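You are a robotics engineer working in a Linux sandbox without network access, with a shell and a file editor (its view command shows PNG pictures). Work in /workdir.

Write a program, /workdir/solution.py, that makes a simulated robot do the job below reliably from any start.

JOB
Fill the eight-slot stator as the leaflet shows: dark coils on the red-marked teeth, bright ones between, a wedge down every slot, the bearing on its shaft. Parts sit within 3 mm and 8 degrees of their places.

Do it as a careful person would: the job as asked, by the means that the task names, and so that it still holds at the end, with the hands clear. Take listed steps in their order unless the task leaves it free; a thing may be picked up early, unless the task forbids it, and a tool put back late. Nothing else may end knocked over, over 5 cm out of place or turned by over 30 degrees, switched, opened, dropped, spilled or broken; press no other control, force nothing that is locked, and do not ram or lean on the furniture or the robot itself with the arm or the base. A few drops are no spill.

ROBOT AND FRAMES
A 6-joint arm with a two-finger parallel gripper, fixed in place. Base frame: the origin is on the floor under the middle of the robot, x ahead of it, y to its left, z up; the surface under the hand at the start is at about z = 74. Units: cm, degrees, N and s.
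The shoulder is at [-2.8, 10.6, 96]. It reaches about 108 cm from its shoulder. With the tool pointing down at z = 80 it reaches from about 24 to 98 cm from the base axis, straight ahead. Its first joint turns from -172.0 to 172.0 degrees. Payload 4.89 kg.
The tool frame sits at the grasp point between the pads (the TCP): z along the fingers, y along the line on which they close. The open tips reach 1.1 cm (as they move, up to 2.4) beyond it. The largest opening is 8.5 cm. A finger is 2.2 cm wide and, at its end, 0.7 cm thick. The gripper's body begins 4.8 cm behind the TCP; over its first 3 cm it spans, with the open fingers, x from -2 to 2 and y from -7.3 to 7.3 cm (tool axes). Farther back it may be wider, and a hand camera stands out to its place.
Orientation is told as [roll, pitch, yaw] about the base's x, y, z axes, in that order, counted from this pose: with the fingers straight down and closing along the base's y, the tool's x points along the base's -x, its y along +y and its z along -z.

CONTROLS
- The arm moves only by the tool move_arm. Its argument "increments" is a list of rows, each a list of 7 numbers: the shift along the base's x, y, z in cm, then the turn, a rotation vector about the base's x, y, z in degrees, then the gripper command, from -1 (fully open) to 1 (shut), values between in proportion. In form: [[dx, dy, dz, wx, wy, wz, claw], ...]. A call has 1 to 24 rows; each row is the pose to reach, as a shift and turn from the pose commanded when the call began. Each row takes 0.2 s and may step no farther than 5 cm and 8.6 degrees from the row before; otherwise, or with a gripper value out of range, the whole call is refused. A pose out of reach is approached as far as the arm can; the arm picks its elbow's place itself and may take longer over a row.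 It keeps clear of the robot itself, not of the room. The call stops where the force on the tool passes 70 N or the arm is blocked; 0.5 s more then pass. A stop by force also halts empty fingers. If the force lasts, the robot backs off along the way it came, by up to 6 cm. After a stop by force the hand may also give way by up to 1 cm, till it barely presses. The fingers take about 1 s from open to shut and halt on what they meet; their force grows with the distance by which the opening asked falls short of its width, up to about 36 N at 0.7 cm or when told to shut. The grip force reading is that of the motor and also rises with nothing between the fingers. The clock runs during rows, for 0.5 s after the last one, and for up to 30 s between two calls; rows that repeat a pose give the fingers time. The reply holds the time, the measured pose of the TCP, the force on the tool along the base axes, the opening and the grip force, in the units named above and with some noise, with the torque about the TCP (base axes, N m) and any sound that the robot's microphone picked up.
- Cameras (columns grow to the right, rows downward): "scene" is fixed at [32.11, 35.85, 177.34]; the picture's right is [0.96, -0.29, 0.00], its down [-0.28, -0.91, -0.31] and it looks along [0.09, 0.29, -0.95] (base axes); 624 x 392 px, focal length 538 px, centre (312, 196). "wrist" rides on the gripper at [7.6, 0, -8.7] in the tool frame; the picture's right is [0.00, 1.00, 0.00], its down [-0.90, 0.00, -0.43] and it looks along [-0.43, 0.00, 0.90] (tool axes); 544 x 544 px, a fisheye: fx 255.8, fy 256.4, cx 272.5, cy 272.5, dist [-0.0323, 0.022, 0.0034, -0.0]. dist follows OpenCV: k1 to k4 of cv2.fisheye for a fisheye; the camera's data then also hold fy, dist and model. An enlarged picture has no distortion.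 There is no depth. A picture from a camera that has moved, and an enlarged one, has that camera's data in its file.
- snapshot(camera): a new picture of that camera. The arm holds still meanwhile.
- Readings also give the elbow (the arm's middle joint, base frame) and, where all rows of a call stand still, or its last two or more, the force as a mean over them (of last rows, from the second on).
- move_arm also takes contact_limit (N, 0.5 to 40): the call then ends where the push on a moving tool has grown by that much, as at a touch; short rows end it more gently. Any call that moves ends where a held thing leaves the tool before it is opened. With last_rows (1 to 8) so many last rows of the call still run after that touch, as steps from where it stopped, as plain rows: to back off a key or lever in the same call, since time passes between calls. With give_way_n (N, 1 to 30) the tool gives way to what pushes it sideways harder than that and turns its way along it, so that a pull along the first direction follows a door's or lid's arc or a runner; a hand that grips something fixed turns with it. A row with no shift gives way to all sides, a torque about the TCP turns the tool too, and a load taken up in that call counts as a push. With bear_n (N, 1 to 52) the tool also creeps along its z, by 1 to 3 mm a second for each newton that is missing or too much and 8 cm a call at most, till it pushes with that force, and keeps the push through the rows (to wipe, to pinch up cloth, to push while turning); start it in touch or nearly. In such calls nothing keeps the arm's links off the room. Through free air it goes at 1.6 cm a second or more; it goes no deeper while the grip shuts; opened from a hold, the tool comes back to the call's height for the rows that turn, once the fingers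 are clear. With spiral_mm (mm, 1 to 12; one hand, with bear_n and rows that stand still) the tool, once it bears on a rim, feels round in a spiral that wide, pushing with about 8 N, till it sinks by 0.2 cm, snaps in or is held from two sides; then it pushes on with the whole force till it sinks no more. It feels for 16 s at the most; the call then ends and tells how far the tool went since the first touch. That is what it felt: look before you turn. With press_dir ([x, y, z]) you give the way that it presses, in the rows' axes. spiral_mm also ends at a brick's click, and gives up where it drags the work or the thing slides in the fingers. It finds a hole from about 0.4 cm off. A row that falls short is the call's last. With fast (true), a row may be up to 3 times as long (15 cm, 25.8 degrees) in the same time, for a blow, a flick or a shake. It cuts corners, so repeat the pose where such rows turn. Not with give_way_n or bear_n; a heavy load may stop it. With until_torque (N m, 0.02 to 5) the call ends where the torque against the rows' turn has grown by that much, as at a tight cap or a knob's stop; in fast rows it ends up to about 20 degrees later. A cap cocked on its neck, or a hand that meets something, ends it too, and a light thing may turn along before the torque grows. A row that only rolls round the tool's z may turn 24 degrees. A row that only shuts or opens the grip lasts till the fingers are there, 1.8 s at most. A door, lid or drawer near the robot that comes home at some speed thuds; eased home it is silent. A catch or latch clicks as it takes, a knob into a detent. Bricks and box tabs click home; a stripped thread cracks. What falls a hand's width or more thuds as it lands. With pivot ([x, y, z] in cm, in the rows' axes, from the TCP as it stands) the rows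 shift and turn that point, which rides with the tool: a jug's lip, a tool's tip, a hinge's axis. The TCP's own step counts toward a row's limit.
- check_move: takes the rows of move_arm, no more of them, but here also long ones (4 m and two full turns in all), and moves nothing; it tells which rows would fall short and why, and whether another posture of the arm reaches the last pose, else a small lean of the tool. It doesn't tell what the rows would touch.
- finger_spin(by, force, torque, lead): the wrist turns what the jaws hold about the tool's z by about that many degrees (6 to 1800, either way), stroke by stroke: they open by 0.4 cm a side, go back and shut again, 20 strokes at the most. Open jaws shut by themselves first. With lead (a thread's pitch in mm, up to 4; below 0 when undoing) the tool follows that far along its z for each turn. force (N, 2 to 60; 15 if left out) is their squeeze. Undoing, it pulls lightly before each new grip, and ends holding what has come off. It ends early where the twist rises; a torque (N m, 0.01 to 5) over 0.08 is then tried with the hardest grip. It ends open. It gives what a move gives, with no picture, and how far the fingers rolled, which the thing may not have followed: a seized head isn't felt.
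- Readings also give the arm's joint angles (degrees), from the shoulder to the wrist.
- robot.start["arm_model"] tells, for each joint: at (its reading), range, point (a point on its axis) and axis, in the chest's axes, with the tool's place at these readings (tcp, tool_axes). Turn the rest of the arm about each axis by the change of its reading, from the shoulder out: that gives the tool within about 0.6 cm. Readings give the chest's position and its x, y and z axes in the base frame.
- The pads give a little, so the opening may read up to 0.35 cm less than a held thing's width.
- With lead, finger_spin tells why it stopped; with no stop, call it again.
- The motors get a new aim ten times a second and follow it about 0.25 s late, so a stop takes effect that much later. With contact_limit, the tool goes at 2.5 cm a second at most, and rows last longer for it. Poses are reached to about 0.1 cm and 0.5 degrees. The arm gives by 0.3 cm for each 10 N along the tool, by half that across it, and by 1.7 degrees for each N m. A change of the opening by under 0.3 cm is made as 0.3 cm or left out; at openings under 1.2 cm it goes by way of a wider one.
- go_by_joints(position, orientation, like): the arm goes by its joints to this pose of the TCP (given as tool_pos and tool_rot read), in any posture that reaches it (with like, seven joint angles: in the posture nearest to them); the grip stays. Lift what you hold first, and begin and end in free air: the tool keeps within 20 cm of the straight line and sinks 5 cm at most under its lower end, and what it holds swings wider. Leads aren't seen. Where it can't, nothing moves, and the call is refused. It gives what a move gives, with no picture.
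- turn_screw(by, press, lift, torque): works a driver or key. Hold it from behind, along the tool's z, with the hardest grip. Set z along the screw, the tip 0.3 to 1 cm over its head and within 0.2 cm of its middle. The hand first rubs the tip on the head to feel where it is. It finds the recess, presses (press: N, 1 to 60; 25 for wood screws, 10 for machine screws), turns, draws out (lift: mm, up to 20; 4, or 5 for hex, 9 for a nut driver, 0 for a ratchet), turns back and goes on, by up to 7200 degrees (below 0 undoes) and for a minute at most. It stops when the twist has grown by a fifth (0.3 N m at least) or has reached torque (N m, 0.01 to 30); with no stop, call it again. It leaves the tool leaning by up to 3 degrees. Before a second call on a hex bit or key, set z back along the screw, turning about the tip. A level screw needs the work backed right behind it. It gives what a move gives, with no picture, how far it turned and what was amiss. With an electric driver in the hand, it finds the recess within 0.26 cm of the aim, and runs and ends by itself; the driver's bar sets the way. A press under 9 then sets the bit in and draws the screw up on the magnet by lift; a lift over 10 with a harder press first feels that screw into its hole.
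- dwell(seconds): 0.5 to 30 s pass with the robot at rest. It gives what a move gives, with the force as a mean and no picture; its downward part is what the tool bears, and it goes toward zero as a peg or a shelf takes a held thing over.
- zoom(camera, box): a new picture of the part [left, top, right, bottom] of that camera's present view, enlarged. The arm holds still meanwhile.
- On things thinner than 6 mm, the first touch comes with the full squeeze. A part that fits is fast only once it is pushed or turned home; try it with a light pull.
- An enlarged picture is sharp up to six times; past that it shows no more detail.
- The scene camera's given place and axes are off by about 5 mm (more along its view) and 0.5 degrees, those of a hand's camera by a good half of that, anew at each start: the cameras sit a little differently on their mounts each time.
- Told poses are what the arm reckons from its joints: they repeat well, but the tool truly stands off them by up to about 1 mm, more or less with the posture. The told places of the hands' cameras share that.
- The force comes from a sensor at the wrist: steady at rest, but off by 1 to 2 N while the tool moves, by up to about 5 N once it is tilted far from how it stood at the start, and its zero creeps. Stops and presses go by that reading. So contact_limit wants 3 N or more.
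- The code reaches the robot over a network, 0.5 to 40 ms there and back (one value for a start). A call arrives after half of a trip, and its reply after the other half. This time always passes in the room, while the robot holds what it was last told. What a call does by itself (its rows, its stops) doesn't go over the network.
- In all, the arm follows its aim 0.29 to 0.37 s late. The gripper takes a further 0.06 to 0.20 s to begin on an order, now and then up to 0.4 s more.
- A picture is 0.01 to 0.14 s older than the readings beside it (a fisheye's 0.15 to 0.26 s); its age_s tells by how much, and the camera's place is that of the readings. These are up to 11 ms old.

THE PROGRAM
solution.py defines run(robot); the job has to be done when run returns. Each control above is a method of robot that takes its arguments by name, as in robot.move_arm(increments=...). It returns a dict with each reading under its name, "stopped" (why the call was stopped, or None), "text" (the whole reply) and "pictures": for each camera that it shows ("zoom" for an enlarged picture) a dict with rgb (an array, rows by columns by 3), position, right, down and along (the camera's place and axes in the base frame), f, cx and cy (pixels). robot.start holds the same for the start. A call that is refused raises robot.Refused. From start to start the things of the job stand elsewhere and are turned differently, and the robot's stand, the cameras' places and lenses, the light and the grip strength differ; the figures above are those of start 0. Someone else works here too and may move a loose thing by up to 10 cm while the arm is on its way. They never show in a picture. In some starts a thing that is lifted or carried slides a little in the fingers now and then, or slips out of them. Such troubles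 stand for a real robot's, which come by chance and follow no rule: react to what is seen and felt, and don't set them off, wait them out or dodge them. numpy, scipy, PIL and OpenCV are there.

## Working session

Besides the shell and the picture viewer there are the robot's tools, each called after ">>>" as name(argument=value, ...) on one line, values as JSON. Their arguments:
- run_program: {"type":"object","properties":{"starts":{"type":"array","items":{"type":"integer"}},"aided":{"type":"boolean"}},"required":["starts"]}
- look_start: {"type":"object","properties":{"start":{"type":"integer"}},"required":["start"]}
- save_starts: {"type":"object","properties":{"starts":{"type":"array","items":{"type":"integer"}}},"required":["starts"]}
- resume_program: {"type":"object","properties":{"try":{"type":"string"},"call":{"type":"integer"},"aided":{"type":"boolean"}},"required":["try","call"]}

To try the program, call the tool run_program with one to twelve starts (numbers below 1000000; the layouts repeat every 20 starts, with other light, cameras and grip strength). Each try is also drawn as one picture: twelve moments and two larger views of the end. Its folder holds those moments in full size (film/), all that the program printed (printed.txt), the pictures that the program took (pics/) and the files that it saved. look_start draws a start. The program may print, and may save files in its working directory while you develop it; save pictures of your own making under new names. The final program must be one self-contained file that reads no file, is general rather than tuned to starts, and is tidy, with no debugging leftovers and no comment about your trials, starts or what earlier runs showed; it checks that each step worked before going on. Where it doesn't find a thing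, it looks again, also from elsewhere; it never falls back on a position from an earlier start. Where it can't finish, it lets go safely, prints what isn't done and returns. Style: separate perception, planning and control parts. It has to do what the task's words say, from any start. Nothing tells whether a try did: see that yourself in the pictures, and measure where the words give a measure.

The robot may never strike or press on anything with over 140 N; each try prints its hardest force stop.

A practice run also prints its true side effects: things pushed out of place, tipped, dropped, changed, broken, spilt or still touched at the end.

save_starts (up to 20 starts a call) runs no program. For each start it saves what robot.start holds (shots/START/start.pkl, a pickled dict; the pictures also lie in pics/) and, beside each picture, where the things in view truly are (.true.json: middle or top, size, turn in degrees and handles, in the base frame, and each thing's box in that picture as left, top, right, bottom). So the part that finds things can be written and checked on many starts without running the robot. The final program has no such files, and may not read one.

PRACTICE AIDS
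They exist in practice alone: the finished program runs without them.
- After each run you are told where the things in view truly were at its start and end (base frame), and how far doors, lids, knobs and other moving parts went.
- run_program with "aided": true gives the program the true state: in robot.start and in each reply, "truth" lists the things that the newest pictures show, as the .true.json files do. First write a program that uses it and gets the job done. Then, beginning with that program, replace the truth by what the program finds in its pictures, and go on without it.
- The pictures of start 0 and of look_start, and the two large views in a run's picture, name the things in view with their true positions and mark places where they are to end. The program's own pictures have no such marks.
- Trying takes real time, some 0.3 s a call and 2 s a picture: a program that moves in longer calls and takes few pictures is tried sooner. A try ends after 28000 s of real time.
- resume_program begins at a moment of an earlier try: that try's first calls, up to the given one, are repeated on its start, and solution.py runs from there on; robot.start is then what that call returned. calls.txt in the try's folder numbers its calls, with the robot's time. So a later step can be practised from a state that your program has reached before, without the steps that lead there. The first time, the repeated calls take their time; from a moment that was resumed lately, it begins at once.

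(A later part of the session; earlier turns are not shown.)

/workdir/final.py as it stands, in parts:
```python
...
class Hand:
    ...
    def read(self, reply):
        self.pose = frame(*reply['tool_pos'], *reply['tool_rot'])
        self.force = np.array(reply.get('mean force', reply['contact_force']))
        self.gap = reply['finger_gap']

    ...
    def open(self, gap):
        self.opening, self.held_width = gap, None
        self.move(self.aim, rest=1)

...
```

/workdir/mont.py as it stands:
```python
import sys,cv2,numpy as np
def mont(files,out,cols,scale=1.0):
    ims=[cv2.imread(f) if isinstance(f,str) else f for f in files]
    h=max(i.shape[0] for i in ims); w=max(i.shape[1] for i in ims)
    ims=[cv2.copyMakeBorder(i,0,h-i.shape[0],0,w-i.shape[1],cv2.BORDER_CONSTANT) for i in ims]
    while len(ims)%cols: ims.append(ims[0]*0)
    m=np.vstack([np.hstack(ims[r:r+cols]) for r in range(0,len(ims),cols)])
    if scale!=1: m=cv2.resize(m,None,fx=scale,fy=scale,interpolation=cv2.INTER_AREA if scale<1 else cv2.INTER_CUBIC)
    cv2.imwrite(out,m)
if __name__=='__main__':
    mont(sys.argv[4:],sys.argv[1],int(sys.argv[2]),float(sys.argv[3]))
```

View /workdir/m042_last.png

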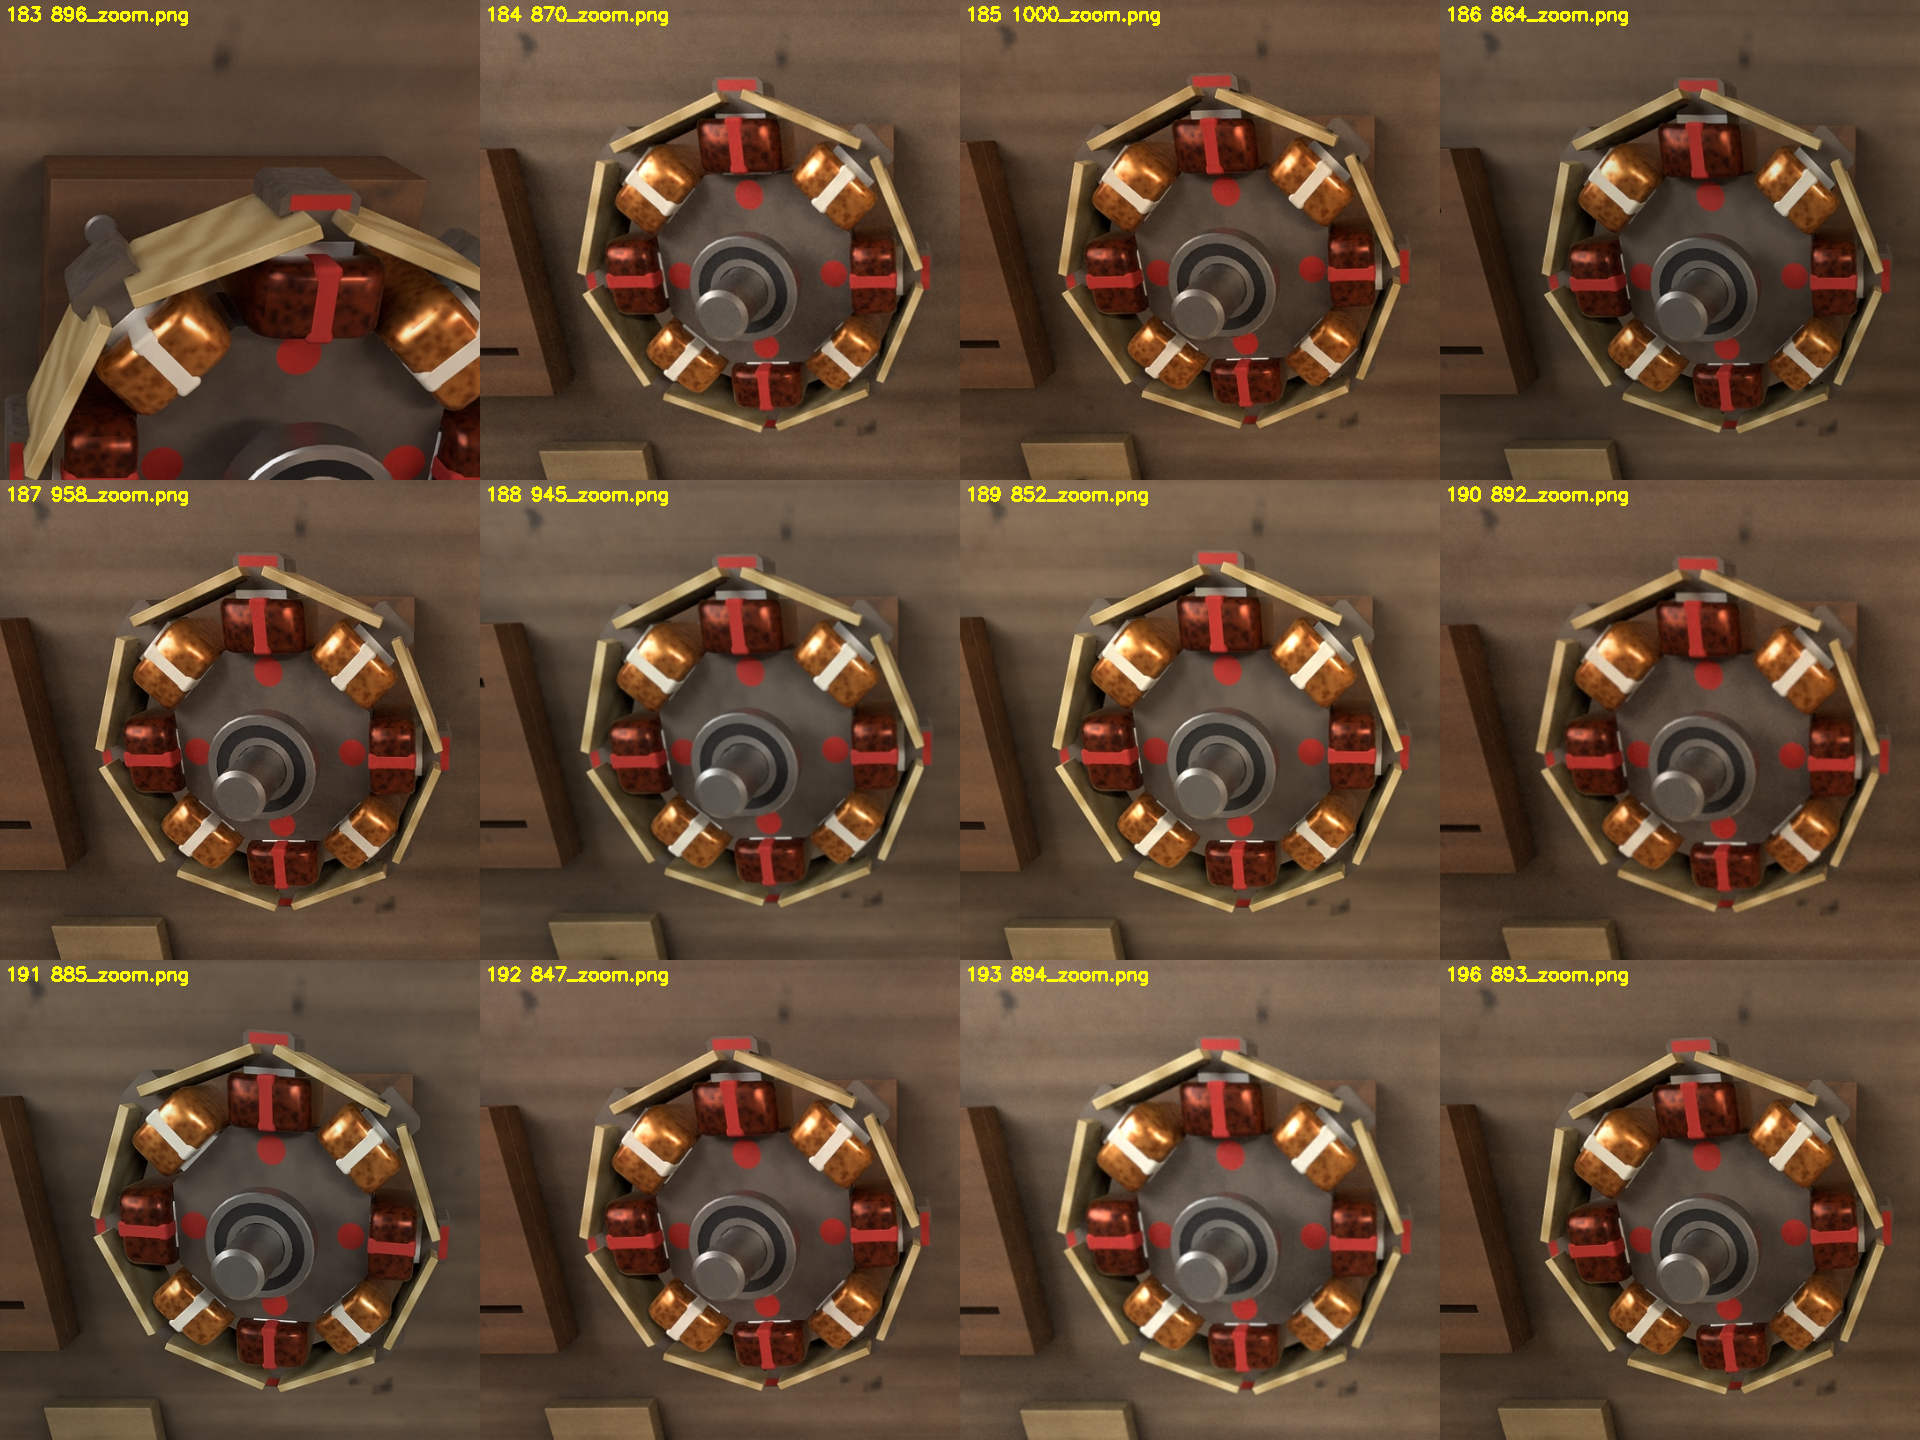

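View /workdir/runs/042_start185/film.png

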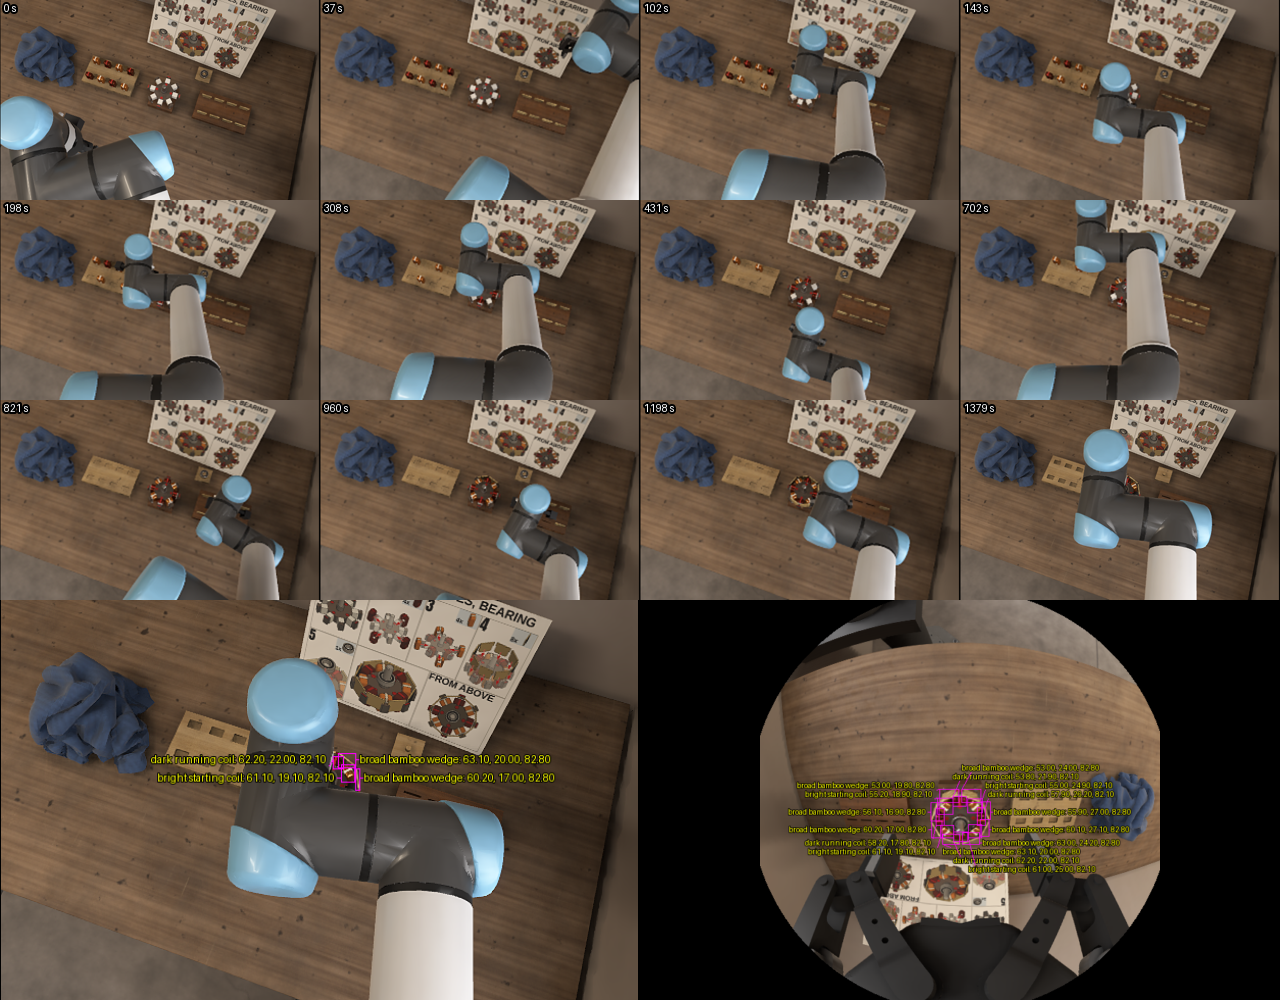

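```bash
cd /workdir && python - <<'E'
import glob,os,cv2
from mont import mont
p=sorted(glob.glob('runs/042_start183/pics/*.png'),key=lambda f:int(os.path.basename(f).split('_')[0]))
fs=[]
for f in p[-8:]:
    im=cv2.resize(cv2.imread(f),(480,480))
    cv2.putText(im,os.path.basename(f),(5,20),cv2.FONT_HERSHEY_SIMPLEX,0.6,(0,255,255),2)
    fs.append(im)
mont(fs,'m042_183.png',4)
import json
print(open(p[-1].replace('.png','.json')).read()[:600])
for s in ['185','187','188','189']:
    p=sorted(glob.glob('runs/042_start%s/pics/*.png'%s),key=lambda f:int(os.path.basename(f).split('_')[0]))
    print(s,len(p),[os.path.basename(f) for f in p if 'zoom' not in f][:60])
E
grep -v -E "move_arm$|zoom$" runs/042_start185/calls.txt | head -60
```

```text
{"position": [29.69, 44.34, 101.72], "right": [-0.7108, 0.7034, 0.0039], "down": [0.6365, 0.6406, 0.4296], "along": [0.2997, 0.3078, -0.9031], "f": 1087.2, "cx": -19.6, "cy": 435.9, "age_s": 0.175}
185 157 ['000_scene.png', '000_wrist.png', '019_wrist.png']
187 144 ['000_scene.png', '000_wrist.png', '020_wrist.png']
188 139 ['000_scene.png', '000_wrist.png', '019_wrist.png']
189 122 ['000_scene.png', '000_wrist.png', '020_wrist.png']
14 32.1 s snapshot
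```

View /workdir/m042_183.png

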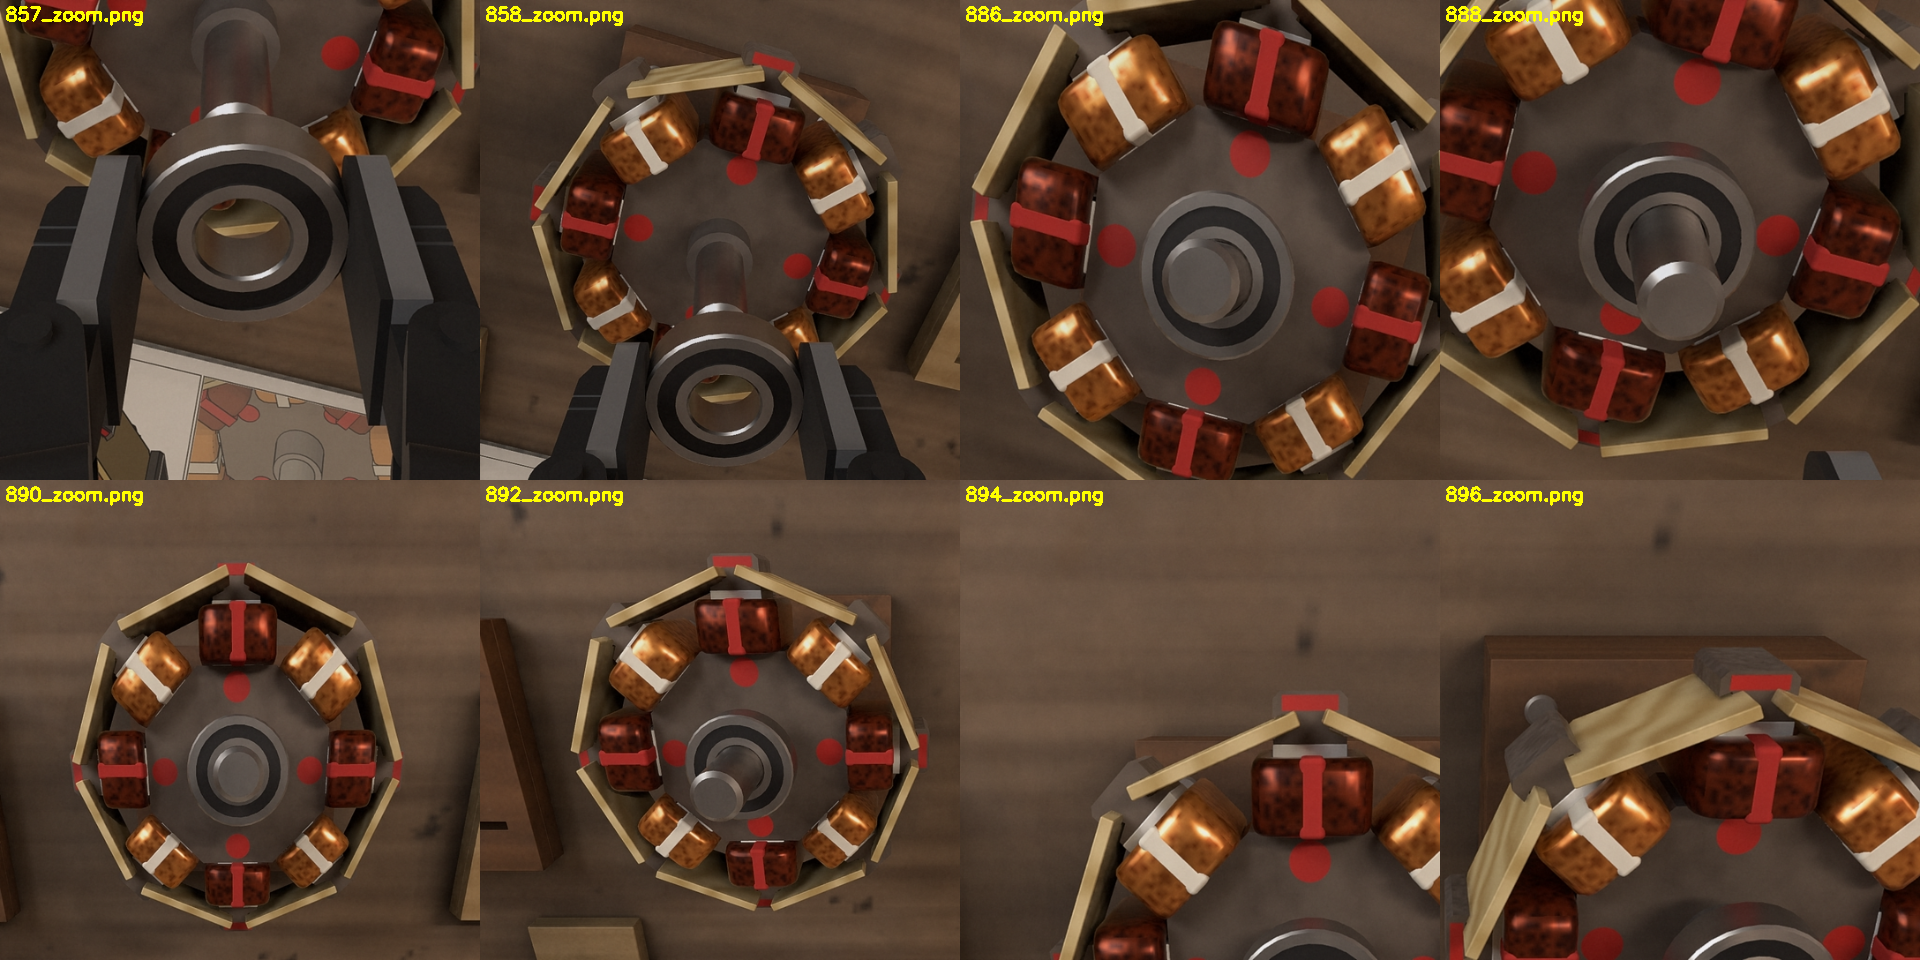

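```bash
cd /workdir && python - <<'E'
import glob,os,cv2
from mont import mont
for s in ['185','187','188']:
    p=sorted(glob.glob('runs/042_start%s/pics/*.png'%s),key=lambda f:int(os.path.basename(f).split('_')[0]))
    fs=[]
    for f in p:
        im=cv2.resize(cv2.imread(f),(150,150),interpolation=cv2.INTER_AREA)
        cv2.putText(im,os.path.basename(f).split('_')[0],(3,14),cv2.FONT_HERSHEY_SIMPLEX,0.5,(0,255,255),1)
        fs.append(im)
    mont(fs,'m042_all%s.png'%s,14)
E
```

```text
(no output)
```

View /workdir/m042_all185.png

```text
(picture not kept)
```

View /workdir/m042_all187.png

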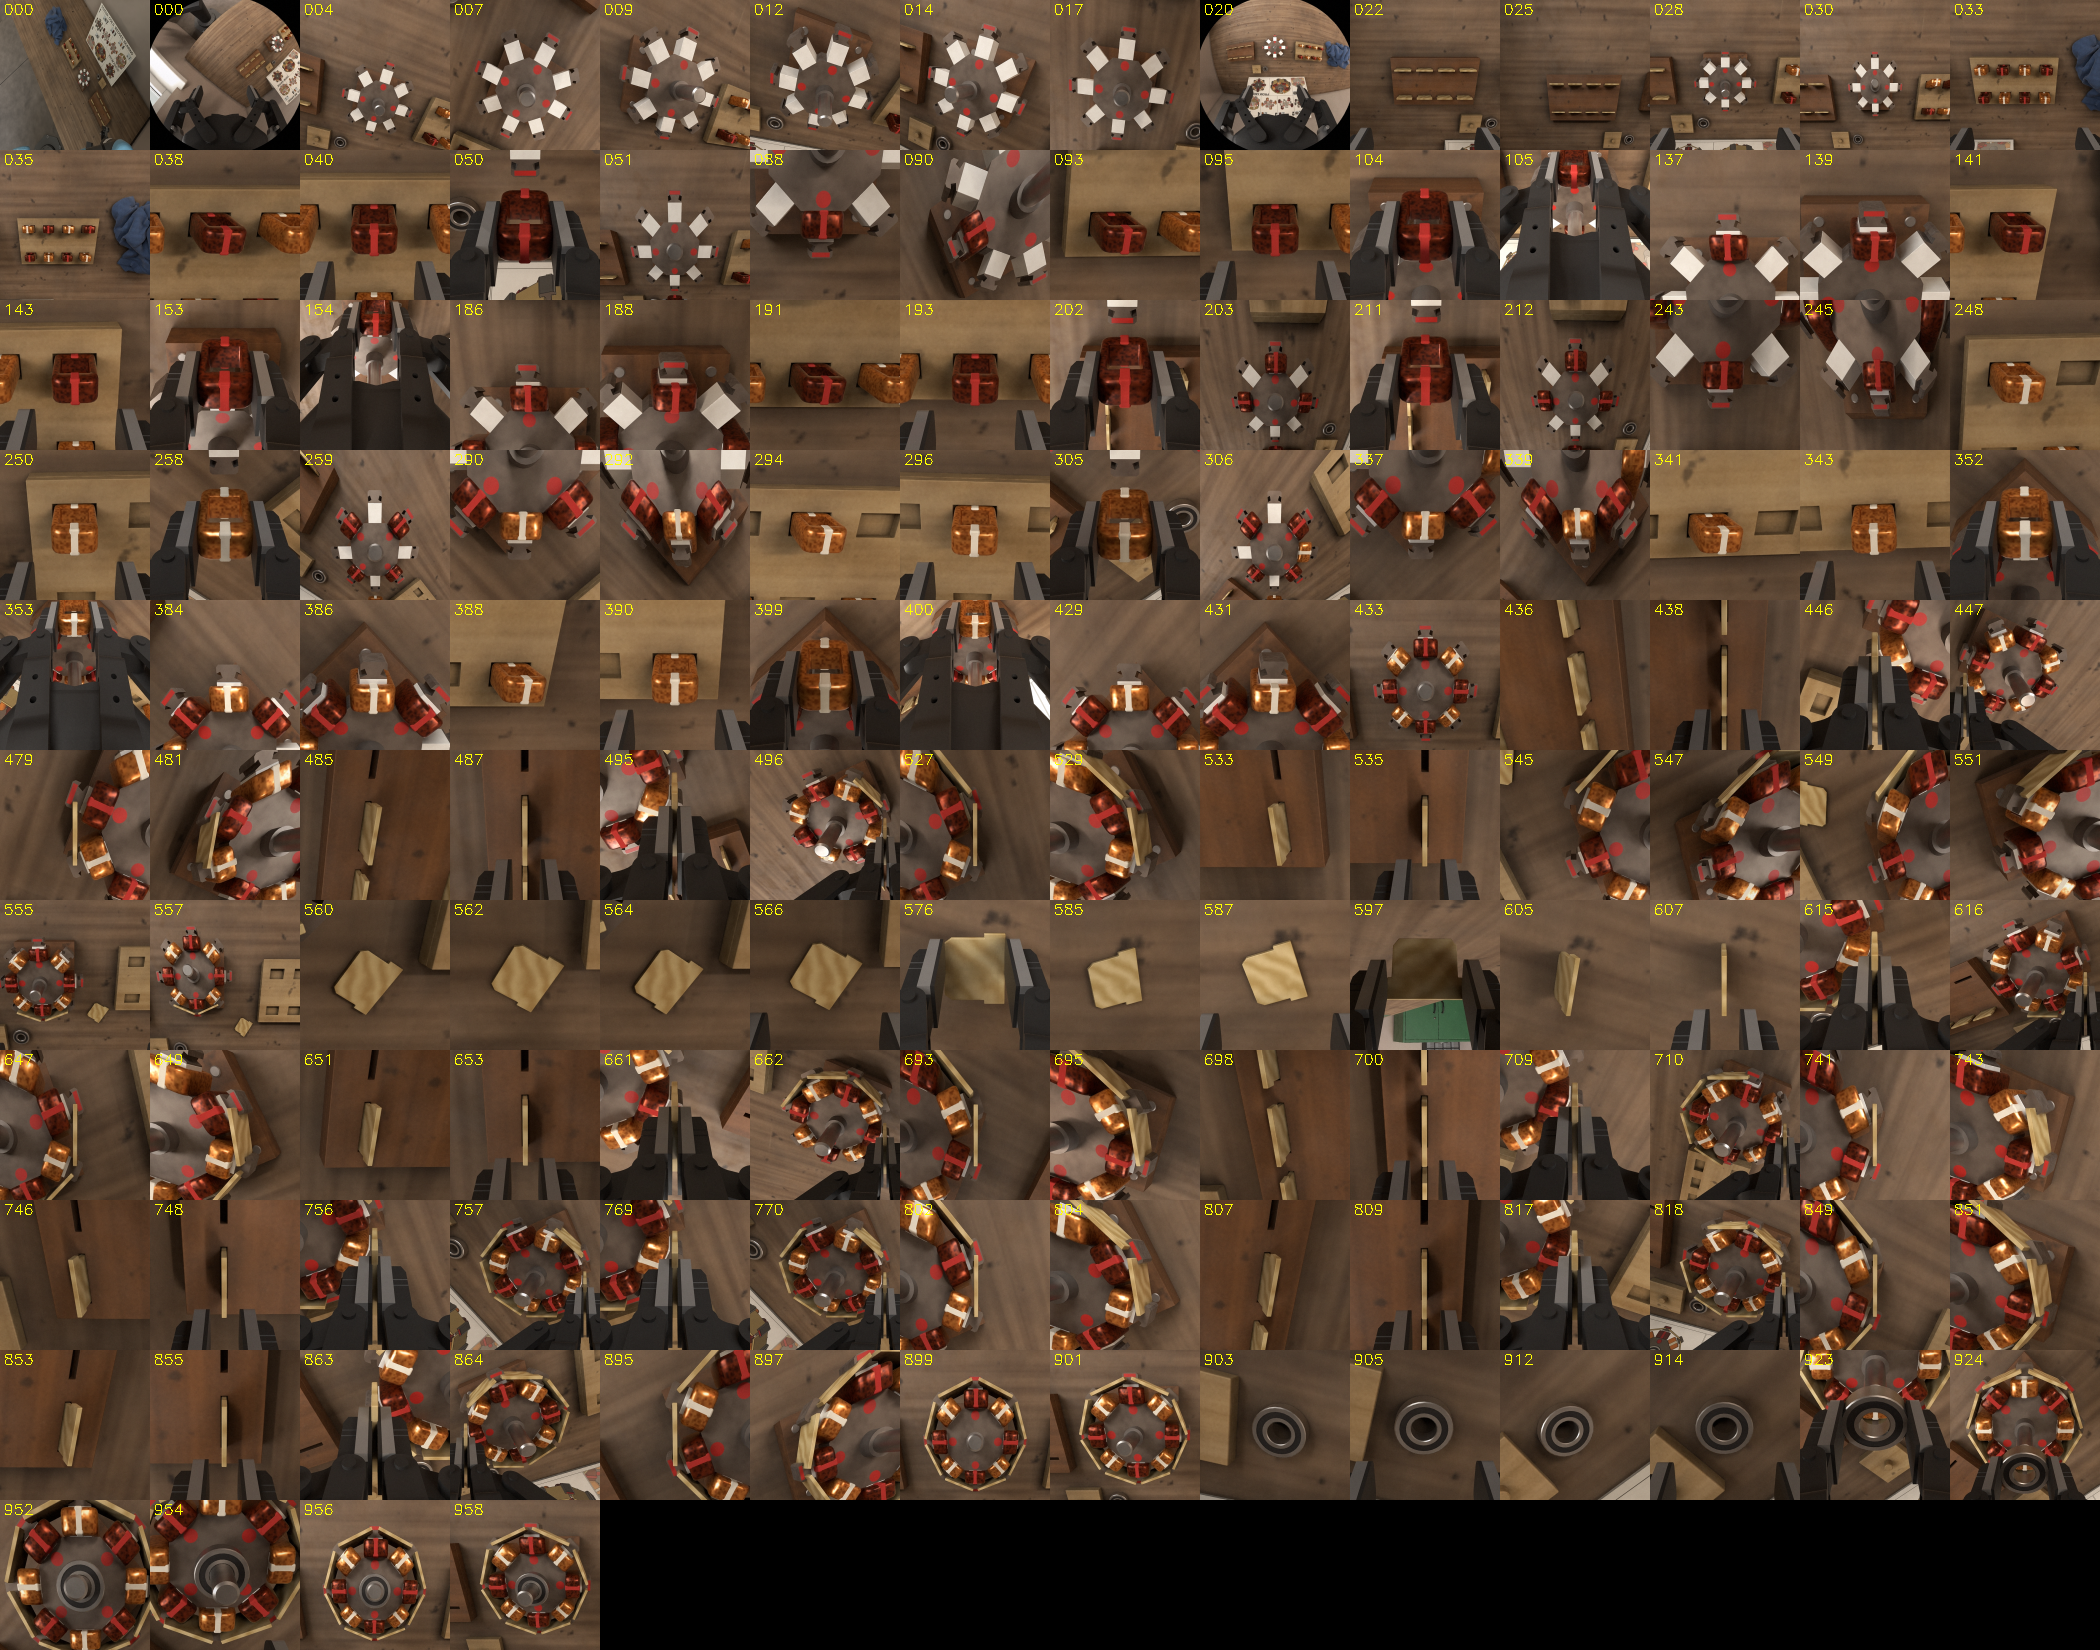

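View /workdir/m042_all188.png

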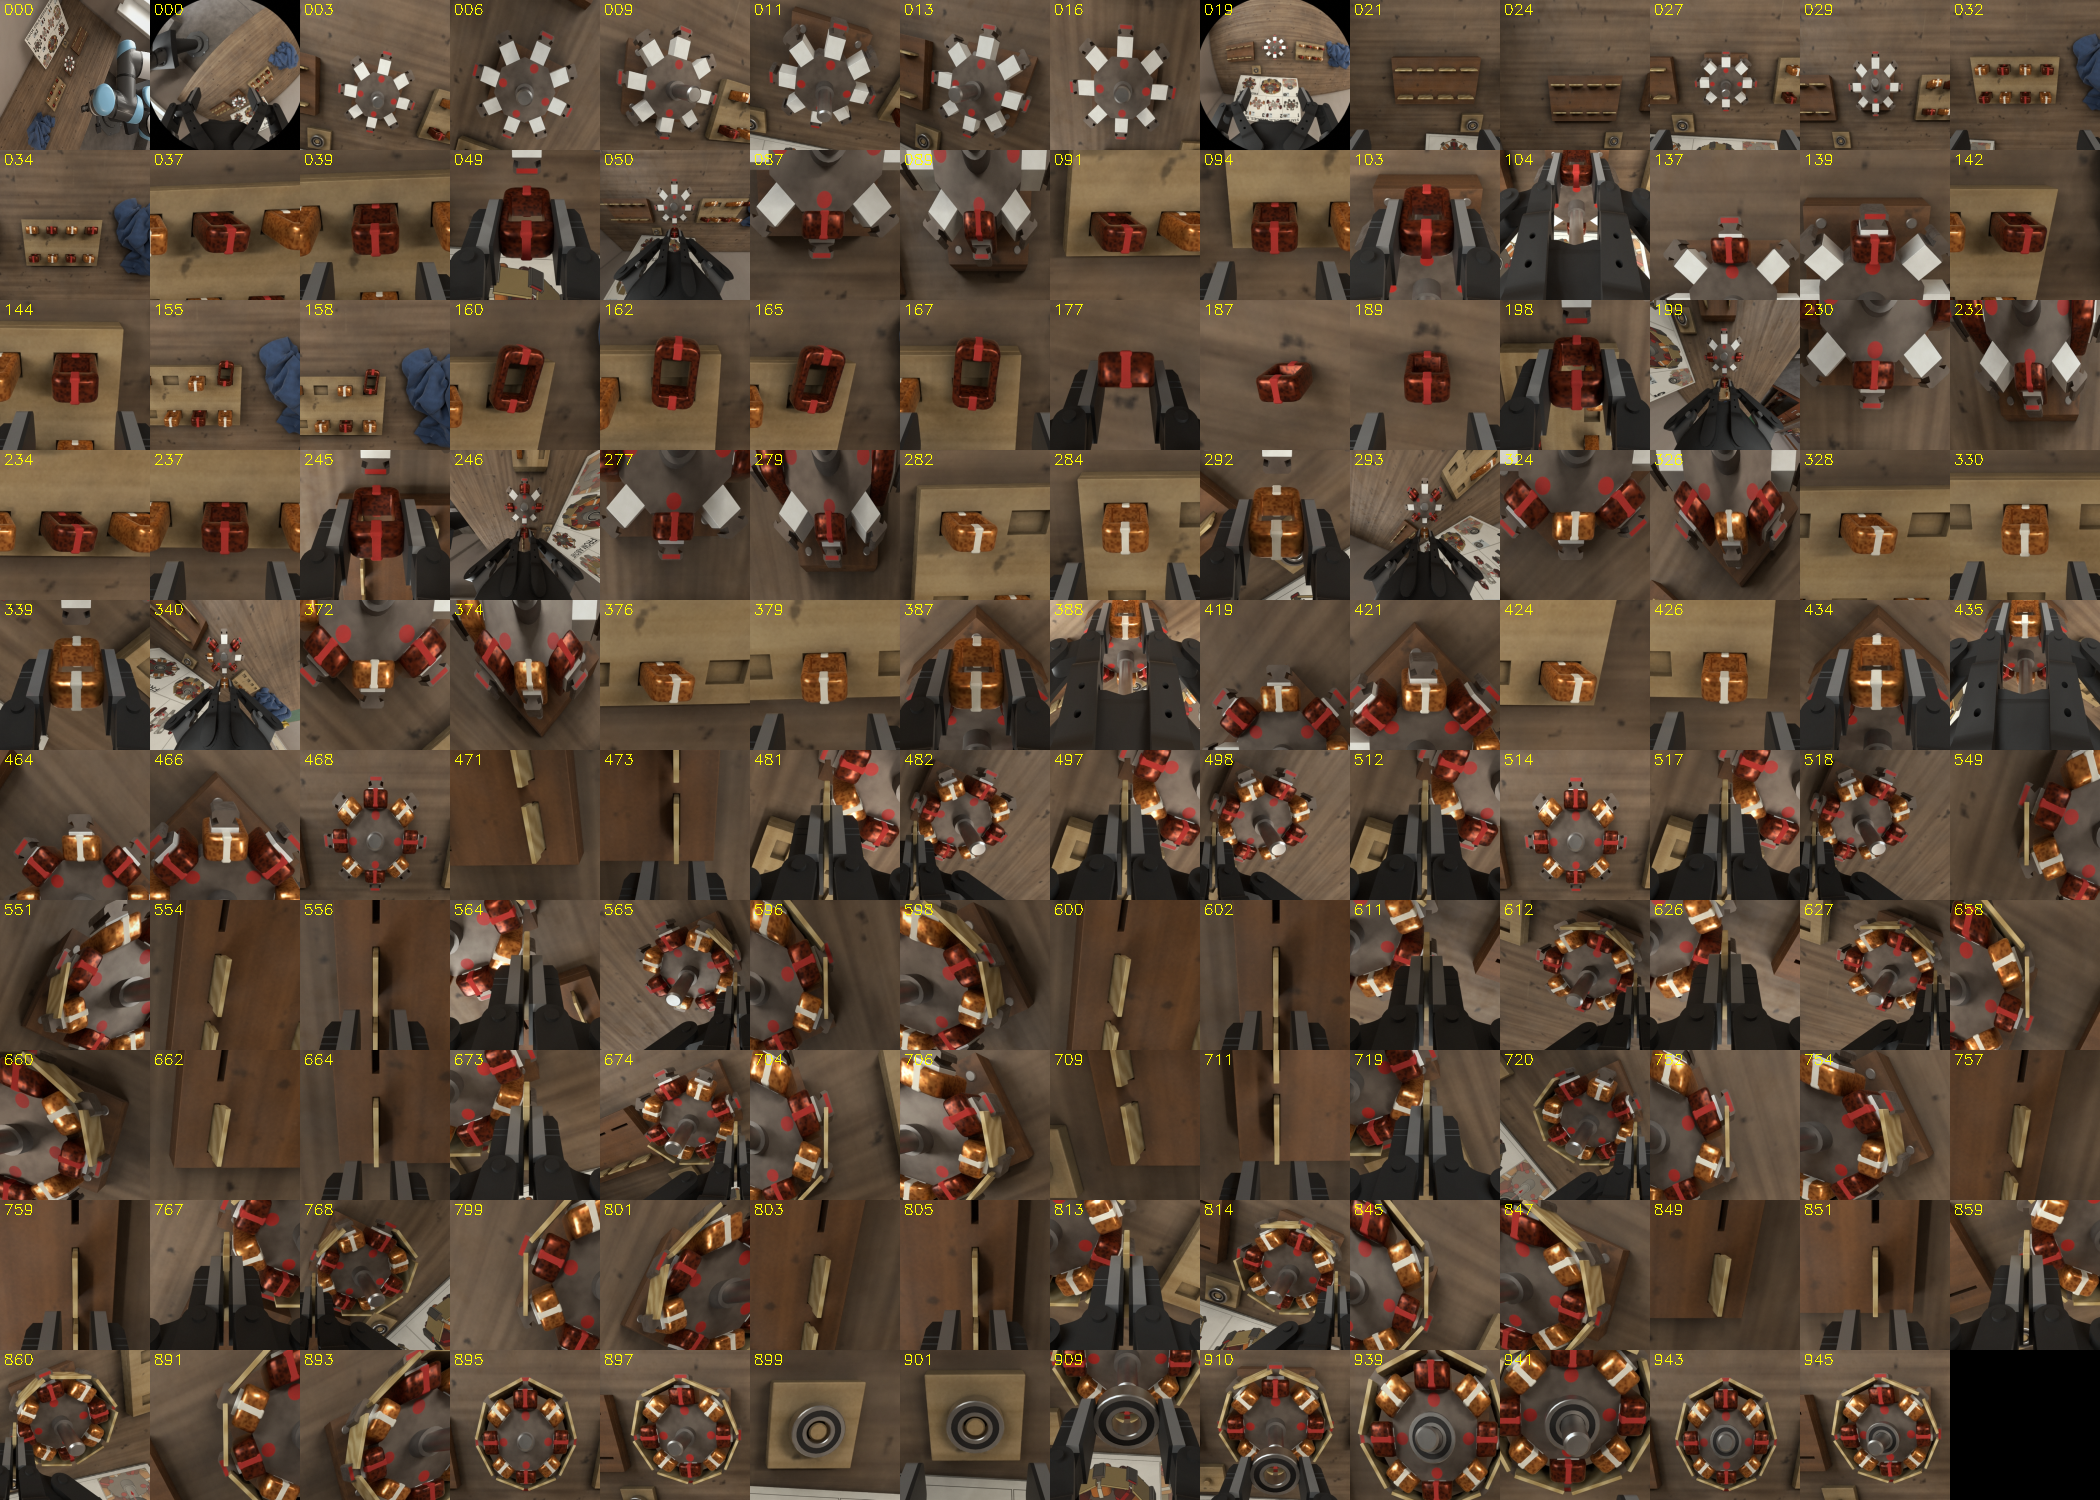

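```bash
cd /workdir && for d in runs/042_start*; do echo $d $(ls $d/pics/*.png | wc -l) $(wc -l < $d/calls.txt) "$(cat $d/printed.txt)" $(cmp -s $d/solution.py solution.py && echo same); done
```

```text
runs/042_start183 130 841 The stator is filled. same
runs/042_start184 124 816 The stator is filled. same
runs/042_start185 157 942 The stator is filled. same
runs/042_start186 124 810 The stator is filled. same
runs/042_start187 144 902 The stator is filled. same
runs/042_start188 139 888 The stator is filled. same
runs/042_start189 122 798 The stator is filled. same
runs/042_start190 131 836 The stator is filled. same
runs/042_start191 128 831 The stator is filled. same
runs/042_start192 122 794 The stator is filled. same
runs/042_start193 131 838 The stator is filled. same
runs/042_start196 130 839 The stator is filled. same
```

```bash
cd /workdir && python - <<'E'
import glob,os,cv2,numpy as np
from mont import mont
for name,group in [('a',['183','190','191']),('b',['193','196','184','186'])]:
    fs=[]
    for s in group:
        p=sorted(glob.glob('runs/042_start%s/pics/*.png'%s),key=lambda f:int(os.path.basename(f).split('_')[0]))[15:]
        t=np.zeros((90,90,3),np.uint8); cv2.putText(t,s,(8,55),cv2.FONT_HERSHEY_SIMPLEX,1.1,(255,255,255),2); fs.append(t)
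        for f in p:
            im=cv2.resize(cv2.imread(f),(90,90),interpolation=cv2.INTER_AREA)
            cv2.putText(im,os.path.basename(f).split('_')[0],(2,11),cv2.FONT_HERSHEY_SIMPLEX,0.4,(0,255,255),1)
            fs.append(im)
        while len(fs)%22: fs.append(t*0)
    mont(fs,'m042_rest_%s.png'%name,22)
E
```

```text
(no output)
```

View /workdir/m042_rest_a.png

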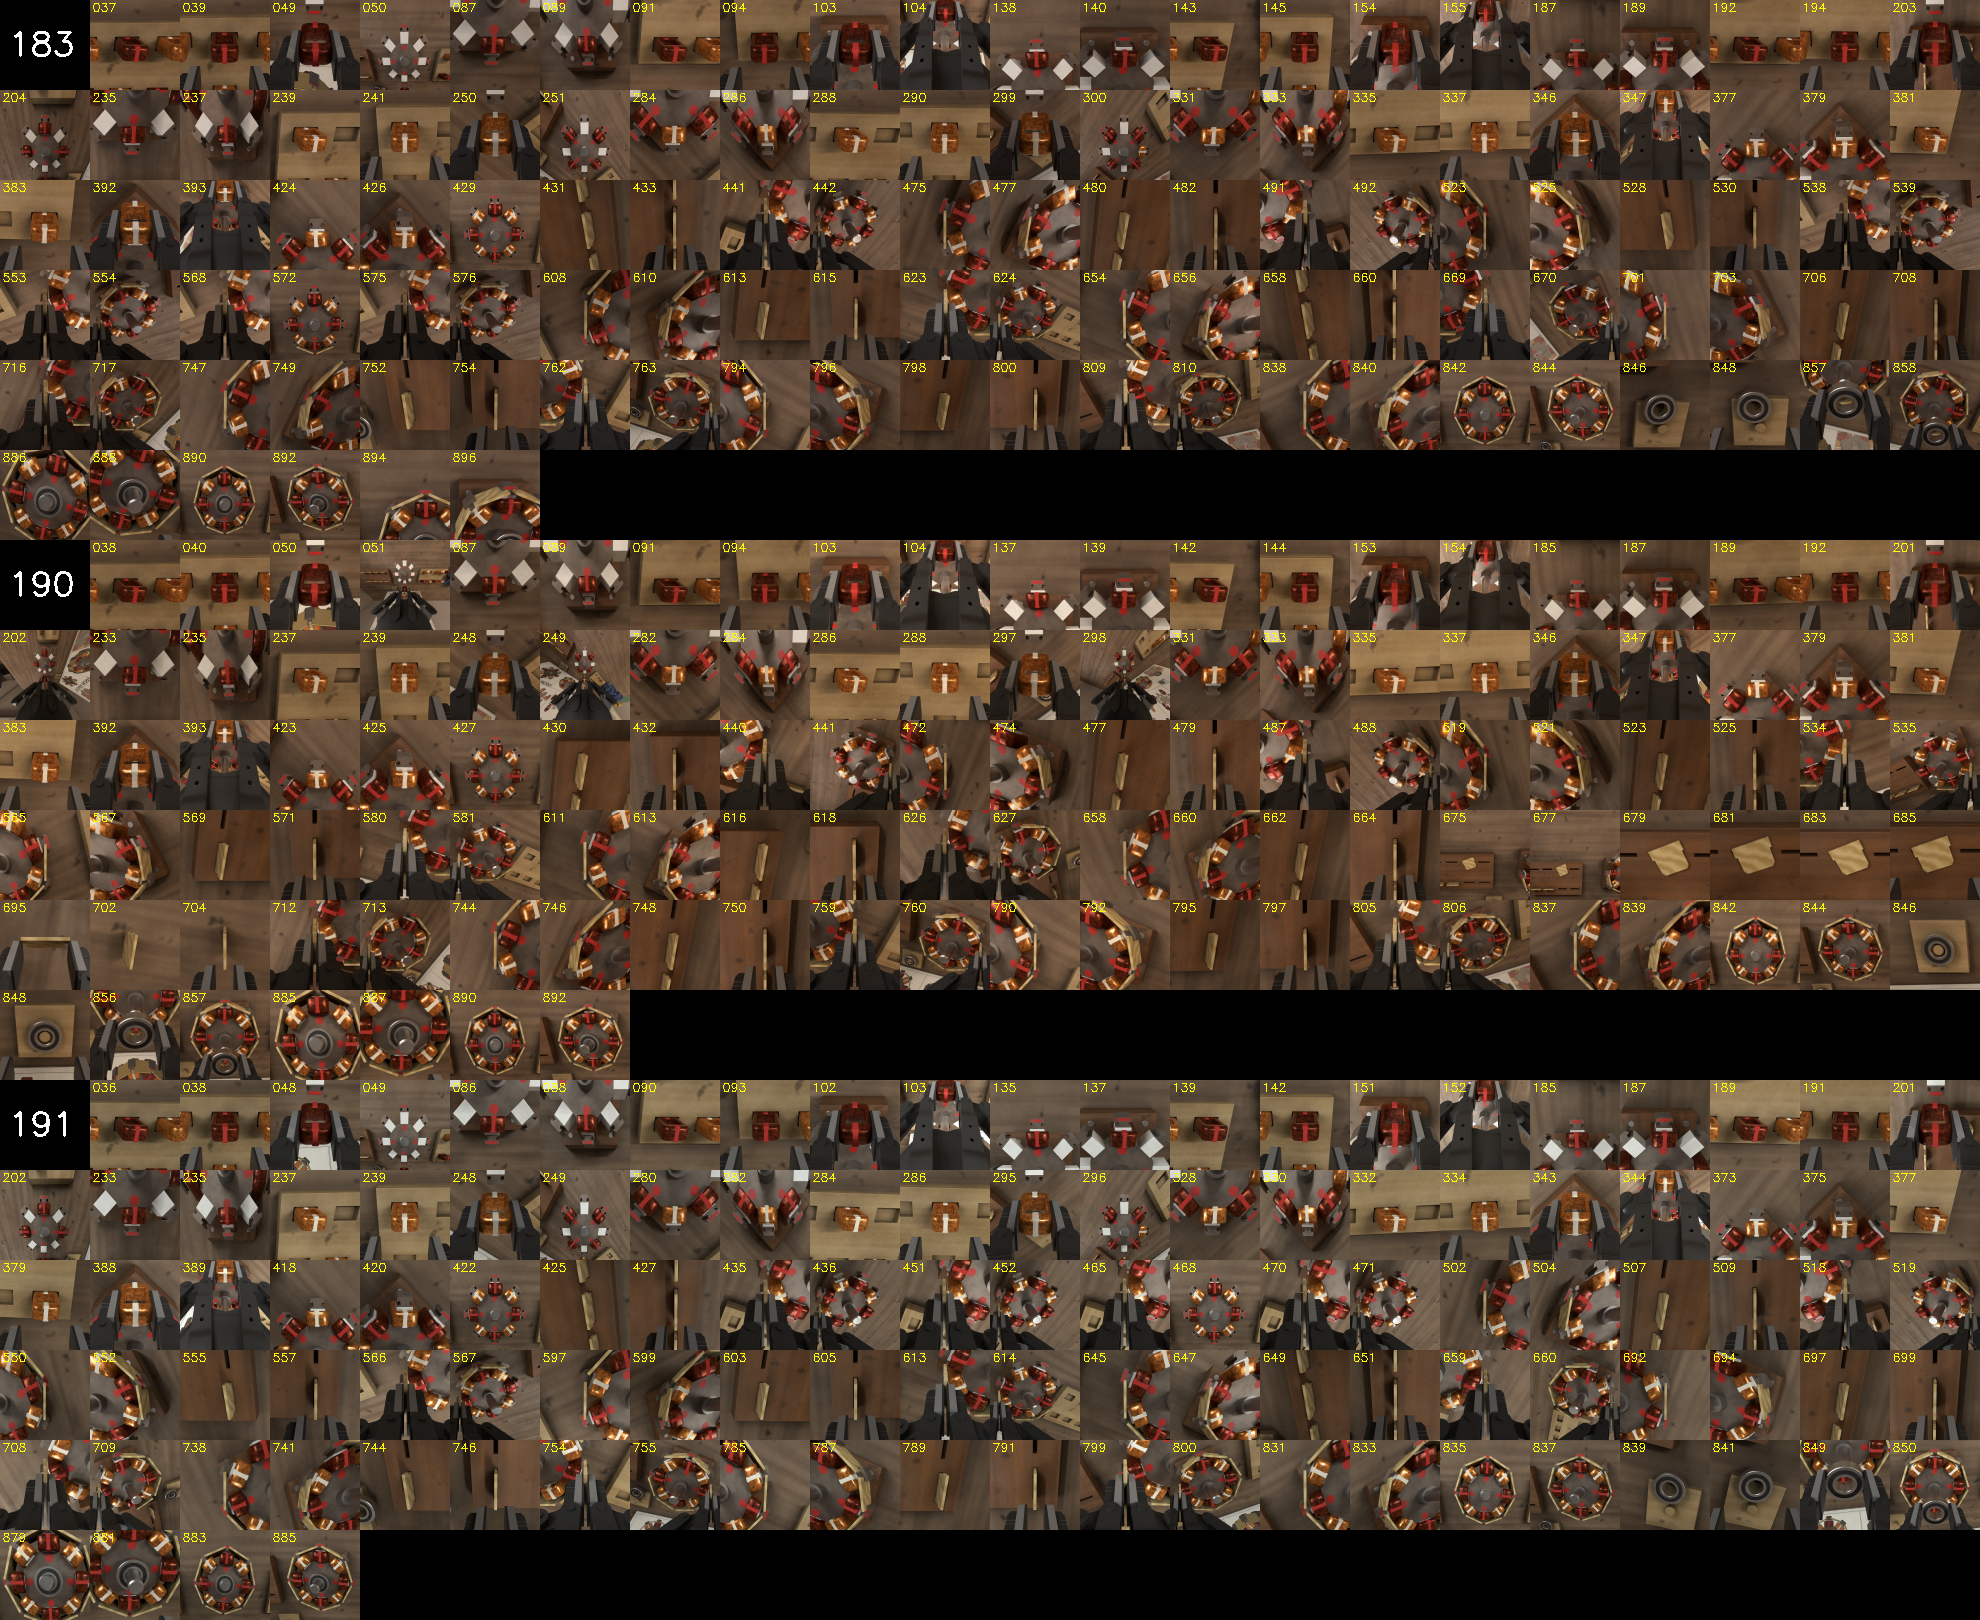

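View /workdir/m042_rest_b.png

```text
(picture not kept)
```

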